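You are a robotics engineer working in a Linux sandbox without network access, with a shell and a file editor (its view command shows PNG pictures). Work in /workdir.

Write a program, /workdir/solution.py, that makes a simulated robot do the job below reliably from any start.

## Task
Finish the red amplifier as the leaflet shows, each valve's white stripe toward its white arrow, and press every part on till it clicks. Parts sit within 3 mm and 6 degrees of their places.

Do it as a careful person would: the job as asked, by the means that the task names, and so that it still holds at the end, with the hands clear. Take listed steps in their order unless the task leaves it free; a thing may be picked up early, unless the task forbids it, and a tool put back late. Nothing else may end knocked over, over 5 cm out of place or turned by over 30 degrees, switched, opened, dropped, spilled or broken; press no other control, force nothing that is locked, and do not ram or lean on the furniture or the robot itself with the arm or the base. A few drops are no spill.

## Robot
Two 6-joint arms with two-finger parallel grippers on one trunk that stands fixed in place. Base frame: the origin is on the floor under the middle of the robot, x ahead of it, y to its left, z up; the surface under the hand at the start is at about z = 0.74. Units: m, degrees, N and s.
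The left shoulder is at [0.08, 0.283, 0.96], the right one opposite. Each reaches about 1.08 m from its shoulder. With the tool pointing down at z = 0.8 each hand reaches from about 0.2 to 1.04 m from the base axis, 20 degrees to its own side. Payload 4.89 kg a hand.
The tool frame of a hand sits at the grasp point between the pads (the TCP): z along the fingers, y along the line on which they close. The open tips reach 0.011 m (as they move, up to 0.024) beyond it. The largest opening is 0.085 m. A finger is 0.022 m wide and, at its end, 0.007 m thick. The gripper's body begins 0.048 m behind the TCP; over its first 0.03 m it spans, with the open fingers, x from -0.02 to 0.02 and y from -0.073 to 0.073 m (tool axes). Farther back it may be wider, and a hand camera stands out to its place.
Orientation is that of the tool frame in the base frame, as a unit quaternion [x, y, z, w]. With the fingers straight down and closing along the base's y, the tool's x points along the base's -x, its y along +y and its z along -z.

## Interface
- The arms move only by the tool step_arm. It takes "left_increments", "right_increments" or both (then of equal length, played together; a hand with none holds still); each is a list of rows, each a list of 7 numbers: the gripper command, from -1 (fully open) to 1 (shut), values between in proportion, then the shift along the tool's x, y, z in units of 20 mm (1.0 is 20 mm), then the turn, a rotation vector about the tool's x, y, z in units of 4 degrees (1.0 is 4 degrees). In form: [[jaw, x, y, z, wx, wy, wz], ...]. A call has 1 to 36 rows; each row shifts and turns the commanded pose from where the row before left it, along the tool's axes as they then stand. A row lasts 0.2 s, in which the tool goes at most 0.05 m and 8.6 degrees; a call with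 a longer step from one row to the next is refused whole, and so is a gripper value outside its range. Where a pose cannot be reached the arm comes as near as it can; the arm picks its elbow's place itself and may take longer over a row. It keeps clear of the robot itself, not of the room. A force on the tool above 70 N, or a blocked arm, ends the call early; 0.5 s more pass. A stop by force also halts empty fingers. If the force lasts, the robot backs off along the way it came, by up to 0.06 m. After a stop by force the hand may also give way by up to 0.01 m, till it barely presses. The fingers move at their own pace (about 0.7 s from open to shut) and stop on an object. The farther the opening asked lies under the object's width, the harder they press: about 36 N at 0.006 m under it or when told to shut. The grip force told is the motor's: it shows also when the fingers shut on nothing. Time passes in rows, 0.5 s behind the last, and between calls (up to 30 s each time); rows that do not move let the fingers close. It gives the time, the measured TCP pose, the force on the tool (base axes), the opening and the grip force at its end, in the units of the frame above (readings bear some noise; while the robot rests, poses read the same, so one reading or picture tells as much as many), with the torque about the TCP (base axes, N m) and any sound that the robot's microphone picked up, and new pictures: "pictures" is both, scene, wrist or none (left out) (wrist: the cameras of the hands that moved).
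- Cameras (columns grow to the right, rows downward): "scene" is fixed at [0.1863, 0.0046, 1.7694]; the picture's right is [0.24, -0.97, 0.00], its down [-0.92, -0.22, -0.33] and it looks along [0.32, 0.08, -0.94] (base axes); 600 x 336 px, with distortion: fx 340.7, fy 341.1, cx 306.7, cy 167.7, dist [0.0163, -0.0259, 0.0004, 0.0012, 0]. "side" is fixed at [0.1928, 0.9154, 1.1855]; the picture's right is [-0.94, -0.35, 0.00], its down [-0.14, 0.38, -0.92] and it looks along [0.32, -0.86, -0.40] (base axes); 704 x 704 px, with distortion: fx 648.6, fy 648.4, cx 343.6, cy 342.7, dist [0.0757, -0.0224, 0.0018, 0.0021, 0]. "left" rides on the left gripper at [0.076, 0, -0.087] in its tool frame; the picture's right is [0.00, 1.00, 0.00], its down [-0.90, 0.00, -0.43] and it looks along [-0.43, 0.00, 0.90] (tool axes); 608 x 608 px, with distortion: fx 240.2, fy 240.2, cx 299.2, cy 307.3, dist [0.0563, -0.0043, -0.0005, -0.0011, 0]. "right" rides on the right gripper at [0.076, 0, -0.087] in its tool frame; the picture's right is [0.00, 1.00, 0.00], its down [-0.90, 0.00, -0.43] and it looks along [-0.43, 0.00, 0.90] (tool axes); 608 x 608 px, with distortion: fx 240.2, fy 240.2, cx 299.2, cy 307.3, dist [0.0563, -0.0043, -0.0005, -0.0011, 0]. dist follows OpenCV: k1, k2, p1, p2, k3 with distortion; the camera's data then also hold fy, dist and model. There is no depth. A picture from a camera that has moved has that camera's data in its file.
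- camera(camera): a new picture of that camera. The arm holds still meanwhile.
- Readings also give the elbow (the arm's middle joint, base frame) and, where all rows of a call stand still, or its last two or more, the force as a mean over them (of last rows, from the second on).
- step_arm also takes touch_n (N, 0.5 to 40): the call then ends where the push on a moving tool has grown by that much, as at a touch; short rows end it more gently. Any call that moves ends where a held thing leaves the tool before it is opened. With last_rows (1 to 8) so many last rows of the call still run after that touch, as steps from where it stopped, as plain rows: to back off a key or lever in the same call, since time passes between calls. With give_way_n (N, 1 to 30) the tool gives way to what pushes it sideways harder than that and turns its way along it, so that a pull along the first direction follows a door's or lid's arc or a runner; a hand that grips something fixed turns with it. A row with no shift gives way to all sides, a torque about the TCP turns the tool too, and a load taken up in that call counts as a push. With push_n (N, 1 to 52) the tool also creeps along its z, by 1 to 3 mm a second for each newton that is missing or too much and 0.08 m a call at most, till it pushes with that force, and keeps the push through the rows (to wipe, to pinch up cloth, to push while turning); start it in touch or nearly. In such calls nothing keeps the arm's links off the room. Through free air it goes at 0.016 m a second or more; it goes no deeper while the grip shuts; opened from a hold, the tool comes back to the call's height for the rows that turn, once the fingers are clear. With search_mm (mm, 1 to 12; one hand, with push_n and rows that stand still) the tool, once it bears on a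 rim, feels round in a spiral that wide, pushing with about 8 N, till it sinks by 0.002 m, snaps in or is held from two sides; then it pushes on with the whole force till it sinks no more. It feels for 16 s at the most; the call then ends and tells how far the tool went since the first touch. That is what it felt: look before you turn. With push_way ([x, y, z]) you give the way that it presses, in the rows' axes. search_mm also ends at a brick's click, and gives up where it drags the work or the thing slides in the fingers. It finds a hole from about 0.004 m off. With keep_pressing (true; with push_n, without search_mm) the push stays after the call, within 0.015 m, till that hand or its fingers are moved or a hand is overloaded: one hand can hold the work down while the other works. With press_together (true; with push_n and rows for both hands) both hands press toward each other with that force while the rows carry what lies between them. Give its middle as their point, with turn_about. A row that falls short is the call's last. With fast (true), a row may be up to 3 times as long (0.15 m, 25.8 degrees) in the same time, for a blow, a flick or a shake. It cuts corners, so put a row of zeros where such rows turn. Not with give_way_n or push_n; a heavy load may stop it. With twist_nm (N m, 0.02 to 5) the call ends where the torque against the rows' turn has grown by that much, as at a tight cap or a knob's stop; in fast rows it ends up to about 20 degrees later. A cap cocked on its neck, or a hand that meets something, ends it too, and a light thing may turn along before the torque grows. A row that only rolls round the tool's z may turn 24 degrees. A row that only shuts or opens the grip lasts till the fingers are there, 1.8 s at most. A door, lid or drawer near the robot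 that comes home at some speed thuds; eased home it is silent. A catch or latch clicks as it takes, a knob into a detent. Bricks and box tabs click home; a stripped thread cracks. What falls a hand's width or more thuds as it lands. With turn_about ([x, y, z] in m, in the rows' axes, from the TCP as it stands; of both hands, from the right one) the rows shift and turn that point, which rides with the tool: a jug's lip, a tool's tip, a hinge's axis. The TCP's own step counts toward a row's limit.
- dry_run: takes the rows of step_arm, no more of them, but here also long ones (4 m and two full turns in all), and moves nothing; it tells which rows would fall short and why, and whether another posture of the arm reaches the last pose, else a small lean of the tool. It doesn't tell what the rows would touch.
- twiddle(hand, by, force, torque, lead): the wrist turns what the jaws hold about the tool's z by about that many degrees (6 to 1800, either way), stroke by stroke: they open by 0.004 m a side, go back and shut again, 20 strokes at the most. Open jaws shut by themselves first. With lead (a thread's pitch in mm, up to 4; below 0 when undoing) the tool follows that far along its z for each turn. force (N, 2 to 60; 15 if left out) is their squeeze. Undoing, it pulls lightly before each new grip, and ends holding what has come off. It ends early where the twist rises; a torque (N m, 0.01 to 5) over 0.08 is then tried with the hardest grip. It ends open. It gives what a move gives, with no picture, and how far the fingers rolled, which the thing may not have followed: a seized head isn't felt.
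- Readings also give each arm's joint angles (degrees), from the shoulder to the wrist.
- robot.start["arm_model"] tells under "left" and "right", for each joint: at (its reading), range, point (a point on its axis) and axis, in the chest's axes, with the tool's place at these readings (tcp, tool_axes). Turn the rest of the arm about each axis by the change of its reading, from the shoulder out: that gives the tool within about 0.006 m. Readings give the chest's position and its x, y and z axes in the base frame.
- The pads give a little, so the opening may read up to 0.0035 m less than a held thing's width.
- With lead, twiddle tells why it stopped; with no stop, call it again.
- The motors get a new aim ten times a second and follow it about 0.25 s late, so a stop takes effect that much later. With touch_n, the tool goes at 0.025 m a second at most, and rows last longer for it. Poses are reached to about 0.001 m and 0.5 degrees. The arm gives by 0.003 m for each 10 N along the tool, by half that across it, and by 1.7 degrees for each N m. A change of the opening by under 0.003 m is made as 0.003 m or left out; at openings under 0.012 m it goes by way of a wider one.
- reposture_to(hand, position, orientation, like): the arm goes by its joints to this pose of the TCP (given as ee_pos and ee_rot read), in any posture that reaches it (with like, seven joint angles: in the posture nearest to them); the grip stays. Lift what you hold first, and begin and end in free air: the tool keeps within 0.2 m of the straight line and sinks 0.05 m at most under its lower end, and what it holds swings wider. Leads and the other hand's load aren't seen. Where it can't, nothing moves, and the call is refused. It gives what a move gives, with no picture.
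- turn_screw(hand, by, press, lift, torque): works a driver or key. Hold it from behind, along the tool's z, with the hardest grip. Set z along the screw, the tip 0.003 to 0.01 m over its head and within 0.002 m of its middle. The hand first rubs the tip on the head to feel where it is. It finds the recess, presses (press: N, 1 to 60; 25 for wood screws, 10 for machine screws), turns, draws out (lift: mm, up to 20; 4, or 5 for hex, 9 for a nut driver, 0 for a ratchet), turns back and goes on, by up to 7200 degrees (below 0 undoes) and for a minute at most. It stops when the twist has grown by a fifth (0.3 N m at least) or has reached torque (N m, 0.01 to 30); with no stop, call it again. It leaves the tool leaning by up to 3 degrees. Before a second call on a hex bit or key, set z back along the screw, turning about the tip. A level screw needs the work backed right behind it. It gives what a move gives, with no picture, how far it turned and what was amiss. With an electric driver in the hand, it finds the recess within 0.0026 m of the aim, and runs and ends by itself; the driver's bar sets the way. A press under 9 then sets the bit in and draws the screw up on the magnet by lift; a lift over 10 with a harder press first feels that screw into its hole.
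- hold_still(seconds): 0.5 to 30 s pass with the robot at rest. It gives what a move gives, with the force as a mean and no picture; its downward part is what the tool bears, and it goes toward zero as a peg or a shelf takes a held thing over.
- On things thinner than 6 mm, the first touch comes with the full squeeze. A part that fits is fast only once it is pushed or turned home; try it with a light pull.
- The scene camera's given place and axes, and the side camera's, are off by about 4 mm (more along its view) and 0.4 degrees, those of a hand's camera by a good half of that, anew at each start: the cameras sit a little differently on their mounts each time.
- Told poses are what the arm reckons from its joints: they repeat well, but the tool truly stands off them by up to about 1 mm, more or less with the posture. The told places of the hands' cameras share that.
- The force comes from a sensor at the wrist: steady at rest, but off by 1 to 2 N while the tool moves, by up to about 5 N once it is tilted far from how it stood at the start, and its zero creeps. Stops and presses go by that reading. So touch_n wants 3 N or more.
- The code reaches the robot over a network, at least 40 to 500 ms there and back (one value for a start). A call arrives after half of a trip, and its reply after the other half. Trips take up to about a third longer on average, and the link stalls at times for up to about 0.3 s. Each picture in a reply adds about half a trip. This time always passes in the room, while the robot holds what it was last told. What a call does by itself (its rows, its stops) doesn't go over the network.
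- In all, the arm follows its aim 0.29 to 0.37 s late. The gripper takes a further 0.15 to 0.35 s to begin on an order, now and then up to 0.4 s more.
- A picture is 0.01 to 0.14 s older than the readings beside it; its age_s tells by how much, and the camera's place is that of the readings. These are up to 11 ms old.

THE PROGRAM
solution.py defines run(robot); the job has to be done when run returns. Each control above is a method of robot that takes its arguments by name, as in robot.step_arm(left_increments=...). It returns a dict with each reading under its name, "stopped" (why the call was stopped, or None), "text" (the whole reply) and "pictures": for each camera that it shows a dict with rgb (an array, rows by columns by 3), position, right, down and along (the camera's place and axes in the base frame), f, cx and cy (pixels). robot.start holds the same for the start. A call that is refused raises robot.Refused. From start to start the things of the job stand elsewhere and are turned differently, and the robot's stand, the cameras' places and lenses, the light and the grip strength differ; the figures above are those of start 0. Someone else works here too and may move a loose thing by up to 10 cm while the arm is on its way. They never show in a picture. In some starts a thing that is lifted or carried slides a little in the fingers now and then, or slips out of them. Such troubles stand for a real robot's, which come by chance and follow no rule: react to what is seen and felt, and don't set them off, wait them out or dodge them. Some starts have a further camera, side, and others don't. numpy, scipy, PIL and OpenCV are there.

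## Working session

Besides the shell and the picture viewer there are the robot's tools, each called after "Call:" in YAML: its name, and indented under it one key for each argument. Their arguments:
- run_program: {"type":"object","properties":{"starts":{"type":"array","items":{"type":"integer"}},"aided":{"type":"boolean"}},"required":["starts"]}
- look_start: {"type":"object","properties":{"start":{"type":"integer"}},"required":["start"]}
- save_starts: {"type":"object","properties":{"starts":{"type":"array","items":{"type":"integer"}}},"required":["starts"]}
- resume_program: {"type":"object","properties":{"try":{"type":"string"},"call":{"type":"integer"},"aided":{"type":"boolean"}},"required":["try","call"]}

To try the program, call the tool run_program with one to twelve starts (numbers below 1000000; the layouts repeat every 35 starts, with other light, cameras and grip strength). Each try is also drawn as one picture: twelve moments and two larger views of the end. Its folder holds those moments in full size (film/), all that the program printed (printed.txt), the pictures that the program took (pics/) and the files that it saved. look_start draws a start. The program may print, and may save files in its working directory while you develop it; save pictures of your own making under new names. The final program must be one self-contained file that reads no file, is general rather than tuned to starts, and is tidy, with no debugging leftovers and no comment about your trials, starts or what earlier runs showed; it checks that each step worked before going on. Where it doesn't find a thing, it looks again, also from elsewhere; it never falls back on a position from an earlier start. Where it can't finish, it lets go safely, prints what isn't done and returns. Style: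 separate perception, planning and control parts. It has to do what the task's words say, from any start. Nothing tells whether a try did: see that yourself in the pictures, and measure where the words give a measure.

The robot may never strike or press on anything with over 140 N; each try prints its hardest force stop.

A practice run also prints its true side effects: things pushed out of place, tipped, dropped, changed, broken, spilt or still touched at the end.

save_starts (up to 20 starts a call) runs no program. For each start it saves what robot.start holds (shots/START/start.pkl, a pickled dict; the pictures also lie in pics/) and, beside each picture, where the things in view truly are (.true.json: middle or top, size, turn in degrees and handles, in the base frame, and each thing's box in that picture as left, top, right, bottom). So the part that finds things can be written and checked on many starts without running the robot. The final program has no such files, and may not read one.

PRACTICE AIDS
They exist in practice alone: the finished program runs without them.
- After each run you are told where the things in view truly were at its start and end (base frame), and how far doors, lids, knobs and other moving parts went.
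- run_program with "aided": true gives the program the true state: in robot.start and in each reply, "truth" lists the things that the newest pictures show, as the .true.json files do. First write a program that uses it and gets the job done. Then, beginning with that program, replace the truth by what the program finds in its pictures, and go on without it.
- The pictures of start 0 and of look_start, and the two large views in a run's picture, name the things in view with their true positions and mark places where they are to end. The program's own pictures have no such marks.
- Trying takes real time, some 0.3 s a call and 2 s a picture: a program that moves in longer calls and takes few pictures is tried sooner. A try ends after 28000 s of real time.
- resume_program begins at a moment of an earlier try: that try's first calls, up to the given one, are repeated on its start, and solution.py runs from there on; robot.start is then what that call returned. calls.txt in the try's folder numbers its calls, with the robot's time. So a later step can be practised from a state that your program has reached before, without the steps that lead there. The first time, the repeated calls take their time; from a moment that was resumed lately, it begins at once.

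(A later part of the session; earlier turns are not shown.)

```bash
cd /workdir/runs; cat 021_start5/log.txt | cut -c1-200 | tail -n +5 | head -150
```

```text
  [58-72 p18 t96] search short valve 0 short valve 0.39 | tall valve 0.34 | tall shield 0.22 | short shield 0.22 | tall valve 0.20 | tall shield 0.17
  [72-81 p21 t129] look_closely left short valve [414.5 102.5 750.5] [ 0.8 -0.6  0. ] 0.30 err [-0.5 -0.5 -0.5] tilt 90 yaw -129.0
  [81-93 p21 t156] pick left grasp w21 o32 m15.7 firm axis [-0. -0. -1.] width 20.4
  [93-107 p25 t180] inspect left short valve [-5.2  0.  18. ] [-1.    0.   -0.03] 0.19 x90 err [ 0.3  0.3 -0.1] tilt 135 yaw -35.0
  [107-123 p25 t210] hand_over right short valve [-0.1  0.2 32.7] [ 0.  0. -1.] 0.19
  [123-136 p29 t235] inspect right short valve [-0.1  0.  32.2] [ 0.  0. -1.] 47.86 x43 err [-0.1  0.3 -0.7] tilt 45 yaw 144.0
  [140-141 p30 t245] check_amplifier 1.39 err [0.5 0.4] -0.1
  [142-143 p31 t249] check_amplifier 1.54 err [0.6 0.4] -0.1
      feel 4 True [-0.3 -0.2  0.9] [1. 0. 2.]
      ! call 151 snap stopped in row 8 (right hand): the force on the tool changed by as much as was asked; the commanded pose now lies on the row's lin
      feel 30.0 True [-0.2 -0.4 13.6] [ 0. -0.  1.]
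  [136-153 p31 t264] fit True
The short valve is fitted.
  [153-165 p34 t285] look_closely left tall valve [442.2 291.6 775.5] [0. 0. 1.] 0.45 err [0.2 0.6 0.5] tilt 0 yaw -178.0
  [165-177 p34 t308] pick left grasp w21 o37 m14.7 firm axis [ 0.  0. -1.] width 20.4
  [177-191 p38 t337] inspect left tall valve [-1.1  0.  28.5] [-0.  0. -1.] 39.98 x120 err [ 0.1  2.4 -1. ] tilt 45 yaw -148.0
  [195-196 p39 t345] check_amplifier 1.57 err [0.9 0.9] 0.1
  [197-198 p40 t350] check_amplifier 1.72 err [0.6 0.8] 0.2
      feel 4 True [0.1 0.7 1.3] [0. 1. 2.]
      ! call 206 snap stopped in row 8 (left hand): the force on the tool changed by as much as was asked; the commanded pose now lies on the row's line
      feel 30.0 True [ 0.4  1.5 14.1] [-1.  4.  2.]
  [191-208 p40 t365] fit True
The first tall valve is fitted.
  [208-219 p43 t387] look_closely left tall valve [585.4 113.5 750.5] [1.   0.04 0.  ] 0.53 err [0.4 0.5 0.5] tilt 90 yaw -87.0
  [219-231 p43 t414] pick left grasp w21 o37 m11.7 firm axis [-0.01  0.31 -0.95] width 20.8
  [231-245 p47 t437] inspect left tall valve [ 3.   0.  22.1] [1. 0. 0.] 0.31 x90 err [ 0.4  0.8 -0.5] tilt 45 yaw 127.0
  [245-261 p47 t462] hand_over right tall valve [-0.2  0.3 34.5] [-0. -0. -1.] 0.31
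  [261-274 p51 t483] inspect right tall valve [ 0.1  0.  34.5] [ 0.01  0.   -1.  ] 67.39 x155 err [ 0.1  0.2 -0.5] tilt 45 yaw 20.0
  [278-279 p52 t496] check_amplifier 1.19 err [0.7 0.6] -0.1
  [280-281 p53 t500] check_amplifier 0.89 err [0.6 0.5] -0.1
      feel 4 True [0.  0.1 0.6] [0. 0. 1.]
      ! call 289 snap stopped in row 8 (right hand): the force on the tool changed by as much as was asked; the commanded pose now lies on the row's lin
      feel 30.0 True [-0.4 -0.3 13.2] [-0. -1.  3.]
  [274-291 p53 t516] fit True
The second tall valve is fitted.
  [291-303 p56 t538] look_closely left short shield [553.1 243.6 770. ] [ 0.29 -0.96  0.  ] 0.37 err [0.1 0.6 0. ] tilt 90 yaw -165.0
  [303-315 p56 t563] pick left grasp w32 o48 m17.7 firm axis [-0. -0. -1.] width 32.4
  [315-329 p60 t592] inspect left short shield [14.2  0.  14.3] [1. 0. 0.] 0.13 x90 err [-0.1  0.1  0.6] tilt 45 yaw 92.0
  [329-345 p60 t616] hand_over right short shield [ 0.7  0.4 26.8] [ 0. -0. -1.] 0.13
  [345-358 p64 t637] inspect right short shield [ 1.   0.  27.8] [-0.01  0.   -1.  ] 0.13 x90 err [ 0.2  1.  -1.1] tilt 45 yaw 1.0
  [362-363 p65 t647] check_amplifier 1.54 err [0.6 0.3] -0.2
  [364-365 p66 t650] check_amplifier 1.56 err [0.7 0.4] -0.1
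      feel 4 False [ 0.4 -0.4  1.4] [0. 0. 1.]
      ! call 373 snap 
      feel 30.0 False [ 0.8  0.2 10.9] [-6. -3. 25.]
  [358-378 p66 t671] fit True
The short shield is fitted.
  [378-390 p69 t693] look_closely left tall shield [477.7 348.7 756. ] [-0.95 -0.31  0.  ] 0.35 err [-0.3  0.7  0. ] tilt 90 yaw -72.0
  [390-402 p69 t716] pick left grasp w32 o48 m17.7 firm axis [ 0. -0. -1.] width 31.6
  [402-416 p73 t746] inspect left tall shield [ 4.4  0.  14.6] [ 1.  0. -0.] 0.31 x90 err [ 0.7  0.6 -0.6] tilt 45 yaw -65.0
  [416-432 p73 t771] hand_over right tall shield [-0.  -0.3 36.2] [ 0.  0. -1.] 0.31
  [432-445 p77 t792] inspect right tall shield [ 0.2  0.  37.2] [ 0.  0. -1.] 0.11 x90 err [ 0.1  0.7 -1.6] tilt 45 yaw -167.0
  [449-450 p78 t803] check_amplifier 1.52 err [0.7 0.5] -0.1
  [451-452 p79 t805] check_amplifier 1.58 err [0.6 0.5] -0.1
      feel 4 False [ 0.3  0.1 -0.1] [-0. -0.  6.]
      ! call 461 snap stopped in row 7 (right hand): the force on the tool changed by as much as was asked; the commanded pose now lies on the row's lin
      feel 30.0 True [-0.1  0.1 12.6] [ 0. -0.  1.]
  [445-463 p79 t826] fit True
The first tall shield is fitted.
  [463-475 p82 t847] look_closely left tall shield [369.2 184.2 756. ] [-0.12  0.99  0.  ] 0.42 err [0.2 0.2 0. ] tilt 90 yaw -173.0
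  [475-487 p82 t872] pick left grasp w32 o48 m16.2 firm axis [ 0.17  0.02 -0.98] width 32.0
  [487-501 p86 t898] inspect left tall shield [19.7  0.  16.7] [ 1.  0. -0.] 0.24 x90 err [ 0.6  0.1 -0.1] tilt 45 yaw 40.0
  [501-517 p86 t922] hand_over right tall shield [-0.   0.4 29.9] [ 0.  0. -1.] 0.24
  [517-530 p90 t943] inspect right tall shield [-0.   0.  30.4] [ 0.01  0.   -1.  ] 0.08 x90 err [ 0.1  0.3 -1.5] tilt 45 yaw -32.0
  [534-535 p91 t953] check_amplifier 1.20 err [0.7 0.2] -0.2
  [536-537 p92 t955] check_amplifier 1.25 err [0.7 0.4] -0.2
      feel 4 True [-0.3 -0.8  0.4] [0. 0. 1.]
      ! call 546 snap stopped in row 8 (right hand): the force on the tool changed by as much as was asked; the commanded pose now lies on the row's lin
      feel 30.0 True [-0.1 -0.2 12.9] [-1.  0.  1.]
  [530-548 p92 t977] fit True
The second tall shield is fitted.
  [548-561 p96 t989] search volume knob 0 volume knob 0.58 | tone knob 0.54 | jack adapter 0.50
  [561-570 p99 t1008] look_closely right volume knob [ 510. -332.  755.] [ 0.   -0.47  0.88] 0.69 err [ 0. -0.  0.] tilt 24 yaw -174.0
  [570-582 p99 t1031] pick right grasp w34 o50 m14.0 firm axis [-0.    0.47 -0.88] width 33.5
      holes -0.00 0.25
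  [582-597 p104 t1059] inspect right volume knob [ 0.1  0.  21.1] [-0.03  0.   -1.  ] 0.18 x90 err [ 0.6  0.5 -1.3] tilt 49 yaw 5.0
  [601-602 p105 t1068] check_amplifier 1.67 err [0.6 0.2] -0.2
  [603-604 p106 t1073] check_amplifier 1.75 err [0.6 0.1] -0.2
      feel 4 True [-0.1  0.2  0.5] [ 0. -0.  2.]
      ! call 612 snap 
      feel 30.0 False [ 0.2  0.1 10.1] [-3. -3. 25.]
  [597-616 p106 t1090] fit True
The volume knob is fitted.
  [616-627 p109 t1107] look_closely right tone knob [ 432.  -217.3  759. ] [0. 0. 1.] 0.52 err [ 0.  -0.3  0. ] tilt 0 yaw -169.0
  [627-637 p109 t1127] pick right grasp w24 o40 m14.4 firm axis [ 0.  0. -1.] width 23.6
      holes 0.06 0.25
  [637-651 p114 t1150] inspect right tone knob [ 0.2  0.  21. ] [-0.  0. -1.] 0.13 x90 err [ 0.2 -0.3 -0.8] tilt 45 yaw 41.0
  [655-656 p115 t1161] check_amplifier 1.15 err [0.6 0.4] -0.1
  [657-658 p116 t1166] check_amplifier 1.11 err [0.7 0.5] -0.1
      feel 4 True [-0.1 -0.2  7.7] [1. 0. 0.]
      ! call 666 snap stopped in row 11 (right hand): the force on the tool changed by as much as was asked; the commanded pose now lies on the row's li
      feel 30.0 True [-0.1 -0.1 13.2] [-2.  0. -0.]
  [651-668 p116 t1180] fit True
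The tone knob is fitted.
  [668-679 p119 t1198] look_closely right jack adapter [ 552.1 -261.5  779. ] [0. 0. 1.] 0.63 err [1.1 0.5 0. ] tilt 0 yaw -90.0
  [679-691 p119 t1218] pick right grasp w13 o29 m14.7 firm axis [ 0.  0. -1.] width 12.8
  [694-695 p120 t1230] check_amplifier 0.96 err [0.8 0.3] -0.2
  [696-697 p121 t1234] check_amplifier 0.91 err [0.9 0.4] -0.2
      feel 4 True [ 0.2  0.3 18.6] [ 1. -1.  1.]
      ! call 705 snap 
      feel 30.0 False [ 0.6  0.5 11.7] [-3. -4. 29.]
  [691-709 p121 t1253] fit True
The jack adapter is fitted.
  [709-712 p121 t1257] recover 
END real 617 cpu 154 sim 1257 calls 712 pics 121
```

```bash
cd /workdir; ls runs/021_start19; wc runs/021_start19/log.txt; head -c 6000 runs/021_start19/log.txt
```

```text
calls.txt
film
film.png
log.txt
pics
printed.txt
rec.pkl
solution.py
  108  2067 11873 runs/021_start19/log.txt
  [0-18 p4 t20] map_table 1.26 1.23 1.24 1.35 err [-0.1  3.1] -0.2
  [18-29 p7 t41] calibrate left [ 0.8 -0.5 -1.4  0.1 -0.1 -0.1] err [-0.7  0.7] 0.0
  [29-40 p10 t60] calibrate right [ 2.  -0.6  3.1 -0.1  0.  -0.1] err [-1.4  0.9] 0.7
  [40-58 p14 t83] map_table 1.34 1.21 1.23 1.47 err [-1.4  1.7] -0.3
  [58-72 p18 t101] search short valve 0 tall shield 0.55 | tall valve 0.52 | short shield 0.50 | tall shield 0.39 | tall valve 0.27
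  [72-84 p22 t134] search short valve 1 short shield 0.56 | tall shield 0.49 | tall valve 0.37 | tall shield 0.37 | short valve 0.32 | tall valve 0.28
  [84-98 p25 t186] look_closely right NOT short valve [ 609.9 -255.8  761.9] [ 0.47 -0.86  0.19] 0.32 err [  57.9 -411.8   11.9] tilt 90 yaw -69.0
  [98-111 p28 t211] look_closely left short valve [447.9  12.1 787.5] [0.13 0.12 0.98] 0.31 err [-104.1 -143.9   37.5] tilt 90 yaw -69.0
short valve: the left hand missed the short valve
  [124-128 p28 t246] recover 
  [128-144 p32 t264] map_table 1.38 1.21 1.27 1.48 err [-1.4  1.7] -0.0
  [144-158 p36 t283] search short valve 0 tall shield 0.55 | tall valve 0.51 | short shield 0.51 | tall shield 0.46 | short valve 0.28 | tall valve 0.25
  [158-168 p39 t313] look_closely left NOT short valve [289.6 192.4 757.1] [0.21 0.11 0.97] 0.28 err [-262.4   36.4    7.1] tilt 90 yaw -69.0
  [168-181 p43 t330] search short valve 1 tall shield 0.52 | short shield 0.49 | short valve 0.40 | tall shield 0.36 | tall valve 0.33 | tall valve 0.33
  [181-193 p46 t381] look_closely right NOT short valve [ 611.6 -257.9  759. ] [ 0.39 -0.88  0.28] 0.40 err [  59.6 -413.9    9. ] tilt 90 yaw -69.0
  [193-206 p49 t404] look_closely left short valve [448.3  11.8 790. ] [0.15 0.05 0.99] 0.33 err [-103.7 -144.2   40. ] tilt 90 yaw -69.0
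short valve: the left hand missed the short valve
  [219-223 p49 t436] recover 
  [223-239 p53 t454] map_table 1.39 1.24 1.25 1.50 err [-1.4  1.7] -0.0
  [239-253 p57 t475] search short valve 0 tall shield 0.58 | tall valve 0.56 | short shield 0.50 | tall shield 0.45 | short valve 0.22 | tall valve 0.20
  [253-263 p60 t508] look_closely left NOT short valve [291.2 193.8 765.2] [0.22 0.12 0.97] 0.22 err [-260.8   37.8   15.2] tilt 90 yaw -69.0
  [263-276 p64 t524] search short valve 1 short shield 0.51 | tall shield 0.50 | tall valve 0.38 | short valve 0.37 | tall shield 0.35 | tall valve 0.31
  [276-288 p67 t574] look_closely right NOT short valve [ 608.4 -252.4  762.4] [ 0.44 -0.83  0.34] 0.37 err [  56.4 -408.4   12.4] tilt 90 yaw -69.0
  [288-301 p70 t597] look_closely left short valve [448.   11.  790.2] [0.15 0.03 0.99] 0.31 err [-104.  -145.    40.2] tilt 90 yaw -69.0
short valve: the left hand missed the short valve
  [314-318 p70 t635] recover 
  [318-334 p74 t652] map_table 1.36 1.23 1.23 1.48 err [-1.3  1.7] -0.1
  [334-348 p78 t672] search short valve 0 tall shield 0.58 | tall valve 0.54 | short shield 0.50 | tall shield 0.36 | tall valve 0.24
  [348-360 p82 t704] search short valve 1 tall shield 0.52 | short shield 0.51 | tall valve 0.41 | short valve 0.38 | tall shield 0.35 | tall valve 0.32
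  [360-374 p85 t755] look_closely right NOT short valve [ 609.4 -255.5  760.2] [ 0.46 -0.81  0.36] 0.38 err [  57.4 -411.5   10.2] tilt 90 yaw -69.0
  [374-387 p88 t778] look_closely left short valve [447.4  12.1 786.2] [0.07 0.13 0.99] 0.36 err [-104.6 -143.9   36.2] tilt 90 yaw -69.0
short valve: the left hand missed the short valve
  [400-404 p88 t812] recover 
  [404-420 p92 t831] map_table 1.40 1.19 1.28 1.46 err [-0.6  1.6] -0.1
  [420-434 p96 t850] search short valve 0 tall valve 0.59 | tall shield 0.55 | short shield 0.52 | tall shield 0.41 | short valve 0.33 | tall valve 0.28
  [434-443 p99 t881] look_closely left NOT short valve [288.9 193.6 754.7] [0.22 0.12 0.97] 0.33 err [-263.1   37.6    4.7] tilt 90 yaw -69.0
  [443-456 p103 t898] search short valve 1 short shield 0.54 | tall shield 0.51 | tall valve 0.37 | tall valve 0.35 | tall shield 0.35 | short valve 0.33
  [456-470 p106 t948] look_closely right NOT short valve [ 607.5 -249.9  764.8] [ 0.43 -0.85  0.3 ] 0.33 err [  55.5 -405.9   14.8] tilt 90 yaw -69.0
  [470-485 p109 t975] look_closely left NOT short valve [291.1 195.1 766.5] [0.23 0.12 0.97] 0.31 err [-260.9   39.1   16.5] tilt 90 yaw -69.0
  [485-498 p112 t1001] look_closely right short valve [ 615.  -283.7  752.7] [ 0.63  0.73 -0.26] 0.28 err [  63.  -439.7    2.7] tilt 90 yaw -69.0
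  [498-510 p112 t1028] pick right grasp w21 o37 m16.5 firm axis [-0.17 -0.2  -0.96] width 17.9
  [510-524 p116 t1058] inspect right short valve [11.4  0.  16.5] [1.   0.   0.01] 0.08 x90 err [ -71.9 -148.7  208.6] tilt 90 yaw -69.0
short valve: the left hand missed the short valve
      feel 4 True [-1.1 -0.   9. ] [0. 0. 0.]
  [542-548 p116 t1106] put_down short valve [ 708.9 -290.   751.5] [-1.   -0.01 -0.  ] 0.30
  [539-551 p116 t1113] recover 
  [551-567 p120 t1133] map_table 1.36 1.21 1.23 1.50 err [-0.9  1.6] -0.2
  [567-581 p124 t1151] search short valve 0 tall shield 0.57 | short shield 0.52 | tall valve 0.51 | tall shield 0.45 | tall valve 0.24 | short valve 0.22
  [581-591 p127 t1194] look_closely left NOT short valve [291.9 194.5 766. ] [0.22 0.13 0.97] 0.22 err [-260.1   38.5   16. ] tilt 90 yaw -69.0
  [591-604 p131 t1211] search short valve 1 tall shield 0.50 | short valve 0.49 | short shield 0.49 | tall shield 0.38 | tall valve 0.36 | tall valve 0.29
  [604-616 p134 t1262] look_closely right NOT short valve [ 702.4 -297.4  753.1] [-0.31  0.92 -0.26] 0.49 err [ 150.4 -453.4    3.1] tilt 90 yaw -69.0
  [616-629 p137 t1290] look_closely left short valve [447.9  11.3 790.1] [0.16 0.03 0.99] 0.31 err [-104.1 -144.7   40.1] tilt 90 yaw -69.0
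short valve: the left hand missed the short valve
  [642-646 p137 t1323] recover 
  [646-662 p141 t1345] map_table 1.36 1.25 1.26 1.51 err [-0.9  1.6] -0.2
  [662-676 p145 t1365] search short valve 0 short shield 0.57 | tall shield 0.56 | tall valve 0.52 | tall shield 0.43 | short valve 0.28 | tall valve 0.23
  [6
```

```bash
cd /workdir/dev; cat src/60_job.py
```

```text
class Job:
    """The work on the amplifier, step by step."""

    def __init__(self, robot):
        self.arms = {hand: Arm(robot, hand) for hand in HANDS}
        self.bench = Bench()
        self.overviews = {}
        self.tried = []    # grasps
        self.calibrated = self.surveyed = False

    def partner(self, arm):
        return self.arms[OTHER[arm.hand]]

    # Getting about

    def obstacles(self, arm):
        other = self.partner(arm)
        return (self.bench.things if self.bench.amplifier else []) + [Balls(other.pose, other.balls)]

    def park(self, arm):
        rest = Pose(np.array([0.42, 0.48 * SIDE[arm.hand], 1.08]), DOWN)
        if np.linalg.norm(arm.pose.centre - rest.centre) > 0.02:
            arm.travel([rest], self.obstacles(arm))

    def go(self, arm, goals):
        """Send the other arm out of the way, and this one to the first goal that it can get to."""
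        self.park(self.partner(arm))
        return arm.travel(goals, self.obstacles(arm))

    # Looking

    def look_at(self, arm, target, distance, bearing, lean, yaw=180.0):
        arm.grip(FULLY_OPEN) if arm.opening < FULLY_OPEN else None
        self.go(arm, plan_vantages(arm.hand, target, distance, bearing, lean, self.bench.things, yaw))
        return arm.look()

    def map_table(self):
        """Find the fixtures from high up, with more and other views as long as one is in doubt."""
        self.overviews = {hand: [] for hand in HANDS}
        for places in ([(0.68, 0.2, 0), (0.47, 0.25, 0)], [(0.7, 0.15, 20)], [(0.55, 0.05, 0), (0.55, 0.42, 0)]):
            for hand, arm in self.arms.items():
                arm.grip(FULLY_OPEN)
                for x, y, tilt in places:
                    goal = Pose(np.array([x, y * SIDE[hand], 1.1]), turn([0, -1, 0], tilt) @ DOWN)
                    self.go(arm, [goal, goal.shifted([-0.05, 0, 0])])
                    self.overviews[hand].append(arm.look())
            if self.bench.map(sum(self.overviews.values(), [])):
                return
        if self.bench.amplifier.score < 0.5:
            raise Setback("the amplifier was not found")

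    def calibrate(self, arm):
        """Find how the camera sits on its hand, from three views of the amplifier."""
        target = self.bench.amplifier.at([0, -0.02, DECK * MM])
        views = [self.look_at(arm, target + 0.045 * direction(yaw), 0.2, 0, 0, yaw) for yaw in (90, 180, 270)]
        amplifier, mount = fit_amplifier(self.bench.amplifier, views, calibrate=True)
        if min(score_of(amplifier, [view]) for view in views) < 0.7:
            raise Setback("the amplifier is not where it was")
        self.bench.amplifier, arm.mount = amplifier, mount

    def survey(self):
        self.map_table()
        if not self.calibrated:
            for arm in self.arms.values():
                self.calibrate(arm)
            self.calibrated = True
            self.map_table()
        self.surveyed = True

    def search(self, shape, effort):
        """Look for a kind of part: round its board at first, then round the amplifier and from other sides."""
        bench = self.bench
        board = next(board for board in bench.boards if board.shape is board_of(shape))
        middle = (bench.amplifier if effort % 2 else board).centre
        arm = self.arms["left" if (board.shape is VALVE_BOARD) == (effort < 3) else "right"]
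        views = [self.look_at(arm, middle + [x, 0, 0], 0.3, bearing + 30 * effort, 15)
                 for x, bearing in ((-0.06, -90), (0.06, -90), (0.06, 90), (-0.06, 90))]
        half = (0.3 if board.shape is VALVE_BOARD else 0.2) + 0.15 * min(effort, 2)
        bench.find_parts(views + self.overviews[arm.hand], shape, middle, half, 12, on_deck=effort % 2 == 1)

    def look_closely(self, arm, guess, doubt):
        """See a guessed part from near by; return it if it shows plainly there."""
        bench = self.bench
        views = [self.look_at(arm, guess.centre, 0.2, bearing + 60 * doubt, 22) for bearing in (120, 0, -120)]
        on_deck = bool(bench.amplifier.distance(np.append(guess.centre[:2], TABLE + 0.02)) < 0)
        views, grounds = bench.find_parts(views, guess.shape, guess.centre, 0.065, 5, on_deck)
        near = [part for part in bench.parts if part.shape is guess.shape and np.linalg.norm(part.centre - guess.centre) < 0.04]
        part = min(near, key=lambda part: np.linalg.norm(part.centre - guess.centre), default=None)
        if part is None or part.score < 0.24 - 0.03 * doubt:
            bench.keep([other for other in bench.candidates if other is not guess and other is not part])
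            return None
        rested = at_rest(part, views, grounds)
        part.centre, part.rotation = rested.centre, rested.rotation
        return part

    # Fetching

    def grasps(self, arm, part, give=0.0):
        return plan_grasps(arm.hand, part, self.bench.fixtures, self.bench.parts, self.tried, give)

    def handiest(self, parts):
        """Of some parts, the one that is best to grasp: (merit, arm, part)."""
        options = []
        for part in parts:
            near = self.arms["left" if part.centre[1] > self.bench.amplifier.centre[1] else "right"]
            for arm in (near, self.partner(near)):
                merit = max((grasp.merit for grasp in self.grasps(arm, part)), default=0) - 2 * (arm is not near)
                options.append((merit + 30 * min(part.score - 0.25, 0), arm, part))
                if merit > 10:
                    break
        return max(options, key=lambda option: option[0])

    def locate(self, shape):
        """Find a loose part of a shape, or one that is in its way; return it with the arm that saw it."""
        effort = 0
        for _ in range(14):
            guesses = [part for part in self.bench.parts if part.shape is shape]
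            if not guesses:
                self.search(shape, effort)
                effort += 1
                continue
            _, arm, guess = self.handiest(guesses)
            part = self.look_closely(arm, guess, effort)
            if part:
                merit, arm, _ = self.handiest([part])
                neighbours = [other for other in self.bench.parts if other is not part and other.score > 0.25
                              and clearance(part_balls(other)[:, :3], [part]).min() < other.shape.radius + 0.02]
                better = self.handiest(neighbours) if merit < 8 and neighbours else (0,)
                return better[1:] if better[0] > max(merit, 8) else (arm, part)
        raise Setback(f"no {shape.name} was found")

    def pick(self, arm, part):
        """Take a part off the table; return the grasp."""
        grasps = self.grasps(arm, part) or self.grasps(arm, part, 2 * MM) or self.grasps(arm, part, 5 * MM)
        grasps = [grasp for grasp in grasps if grasp.merit > grasps[0].merit - 3]
        grasp = grasps[self.go(arm, [grasp.pose.ahead(-0.07) for grasp in grasps])]
        self.tried.append(grasp.pose)
        arm.grip(grasp.opening)
        arm.settle(grasp.pose.ahead(-0.03))
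        if not arm.feel(grasp.pose, 5):
            arm.settle(grasp.pose)
        elif grasp.pose.local(arm.pose.centre)[2] < -3 * MM:
            raise Setback(f"the fingers met something on their way to the {part.shape.name}")
        arm.take(part, grasp.width)
        self.bench.forget(part)
        arm.move(arm.pose.shifted(0.06 * UP))
        return grasp

    def put_down(self, arm):
        bench, opening = self.bench, min(arm.width + 0.014, FULLY_OPEN)
        layings = plan_layings(arm.hand, arm.held, opening, bench.free_spots(arm.pose.centre), bench.things)
        poses = list(islice(layings, 12))
        pose = poses[self.go(arm, [pose.shifted(0.03 * UP) for pose in poses])]
        arm.feel(pose.shifted(-0.008 * UP), 4, 0.002)
        bench.laid = replace(arm.let_go(), score=0.3)
        bench.keep(bench.candidates + [bench.laid])
        arm.move(arm.pose.ahead(-0.06))

    def inspect(self, arm):
        """Show the held part to the other hand's camera, and learn what it is and how it sits in the fingers."""
        viewer, views = self.partner(arm), []
        showings = list(islice(plan_showings(arm.hand, arm.held, self.bench.things), 6))
        shows, eye = showings[arm.travel([shows[0] for shows, _ in showings], self.obstacles(arm))]
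        viewer.grip(FULLY_OPEN)
        viewer.travel([eye], self.obstacles(viewer))
        for pose in shows:
            arm.move(pose)
            views.append(viewer.look().of_hand(arm.pose, finger_corners(arm.width)))
        held = fit_in_hand(arm.held, views)
        if held.shape in KNOBS:
            held = head_up(held, views + [arm.look(480).of_hand(arm.pose, [])])
        elif held.shape in VALVES and is_upright(held):
            held = find_stripe(held, views)
        arm.held = held

    def hand_over(self, giver):
        """Let the other hand take the held part by its head; return that arm, or None if there is no way to."""
        taker = self.partner(giver)
        plans = list(islice(plan_handovers(giver.hand, giver.held, self.bench.things), 8))
        if not plans:
            return None
        taker.move(taker.pose.ahead(-0.08))
        give, take = plans[giver.travel([give for give, _ in plans], self.obstacles(giver))]
        take = giver.pose @ give.inverse() @ take
        taker.grip(giver.width + 0.02)
        taker.travel([take.ahead(-0.075)], self.obstacles(taker))
        taker.settle(take.ahead(-0.045))
        if taker.feel(take, 6):
            raise Setback("the hands met")
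        taker.settle(take)
        taker.take(giver.pose @ giver.held, giver.width)
        giver.let_go(0.035)
        giver.move(giver.pose.ahead(-0.07))
        return taker

    def fetch(self, shape):
        """Get a part into a hand, ready to be fitted; return that arm, or None if a part was only laid out anew."""
        arm, part = self.locate(shape)
        if self.pick(arm, part).firm and part.shape is shape:
            if shape is not JACK or not is_upright(arm.held):
                self.inspect(arm)
            if arm.held.shape is shape and not is_upright(arm.held):
                taker = self.hand_over(arm)
                if taker:
                    arm = taker
                    self.inspect(arm)
            if arm.held.shape is shape and is_upright(arm.held):
                return arm
        self.put_down(arm)
        return None

    # Fitting

    def check_amplifier(self, arm, views):
        """Add a view past the held part, and fit the amplifier's pose to all of them."""
        bench = self.bench
        views.append(arm.look().without([Balls(arm.pose, part_balls(arm.held)), *bench.home]))
        amplifier, _ = fit_amplifier(bench.amplifier, views)
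        if score_of(amplifier, views[-1:]) < 0.5:
            raise Setback("the amplifier is not where it was")
        bench.amplifier = amplifier

    def fit(self, arm, seat):
        """Set the held part into its seat and press it home; tell whether the arm could get there."""
        bench, views = self.bench, []
        rolls = plan_fittings(arm.hand, arm.held, bench.amplifier @ seat.part, bench.things)[:8]
        if not rolls:
            return False

        def tool(roll, height):
            return ((bench.amplifier @ seat.part).rolled(roll) @ arm.held.inverse()).shifted(height * UP)

        roll = rolls[self.go(arm, [tool(roll, max(seat.entry + 0.04, 0.1)) for roll in rolls])]
        self.check_amplifier(arm, views)
        arm.move(tool(roll, seat.entry + 0.012))
        self.check_amplifier(arm, views)
        arm.settle(tool(roll, seat.entry + 0.005))
        lift = seat.entry
        for offset in PECKS:
            home = tool(roll, 0).shifted(offset)
            arm.settle(home.shifted((lift + 0.004) * UP))
            arm.feel(home, 4, 0.002)
            lift = arm.pose.centre[2] - home.centre[2]
            if lift < seat.caught:
                break
            arm.move(arm.pose.shifted(0.004 * UP))
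        else:
            arm.move(tool(roll, seat.entry + 0.03))
            raise Setback(f"the {seat.name} did not go in")
        clicked = arm.press(home.shifted(-0.014 * UP))
        bench.laid = arm.let_go(0.012)
        arm.move(arm.pose.shifted(0.06 * UP))
        if not clicked and not self.press_home(arm, seat):
            raise Setback(f"the {seat.name} did not click")
        bench.fitted.append(seat.part)
        bench.missing.remove(seat.part.shape)
        bench.keep(bench.candidates)
        return True

    def press_home(self, arm, seat):
        """Press on a part's head with the shut fingers; tell whether it clicked."""
        head = (self.bench.amplifier @ seat.part).ahead(seat.part.shape.length / 2)
        contact = Pose(head.centre, frame(-UP, arm.pose.rotation[:, 0])).ahead(-tip_reach(0))
        arm.grip(0)
        arm.settle(contact.ahead(-seat.caught - 0.005))
        clicked = arm.press(contact.ahead(0.016), 36)
        arm.move(contact.ahead(-0.05))
        return clicked

    # The whole

    def recover(self):
        """Back both hands off, lay down what they hold and forget where things were."""
        self.surveyed = False
        for arm in sorted(self.arms.values(), key=lambda arm: arm.held is not None):
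            for _ in range(3):
                try:
                    if room(arm.pose, arm.balls, self.obstacles(arm)) < 0.03:
                        arm.move(arm.pose.ahead(-0.05))
                    if arm.held:
                        self.put_down(arm)
                    self.park(arm)
                    break
                except Setback as setback:
                    print(setback)

    def complete(self, seat):
        for _ in range(12):
            try:
                if not self.surveyed:
                    self.survey()
                arm = self.fetch(seat.part.shape)
                if arm and self.fit(arm, seat):
                    return True
                if arm:
                    self.put_down(arm)
            except Setback as setback:
                print(f"{seat.name}: {setback}")
                self.recover()
        return False


def run(robot):
    job = Job(robot)
    left = list(STEPS)
    while left and job.complete(left[0]):
        print(f"The {left.pop(0).name} is fitted.")
    job.recover()
    if left:
        print("Not done: " + ", ".join(seat.name for seat in left) + ".")
```

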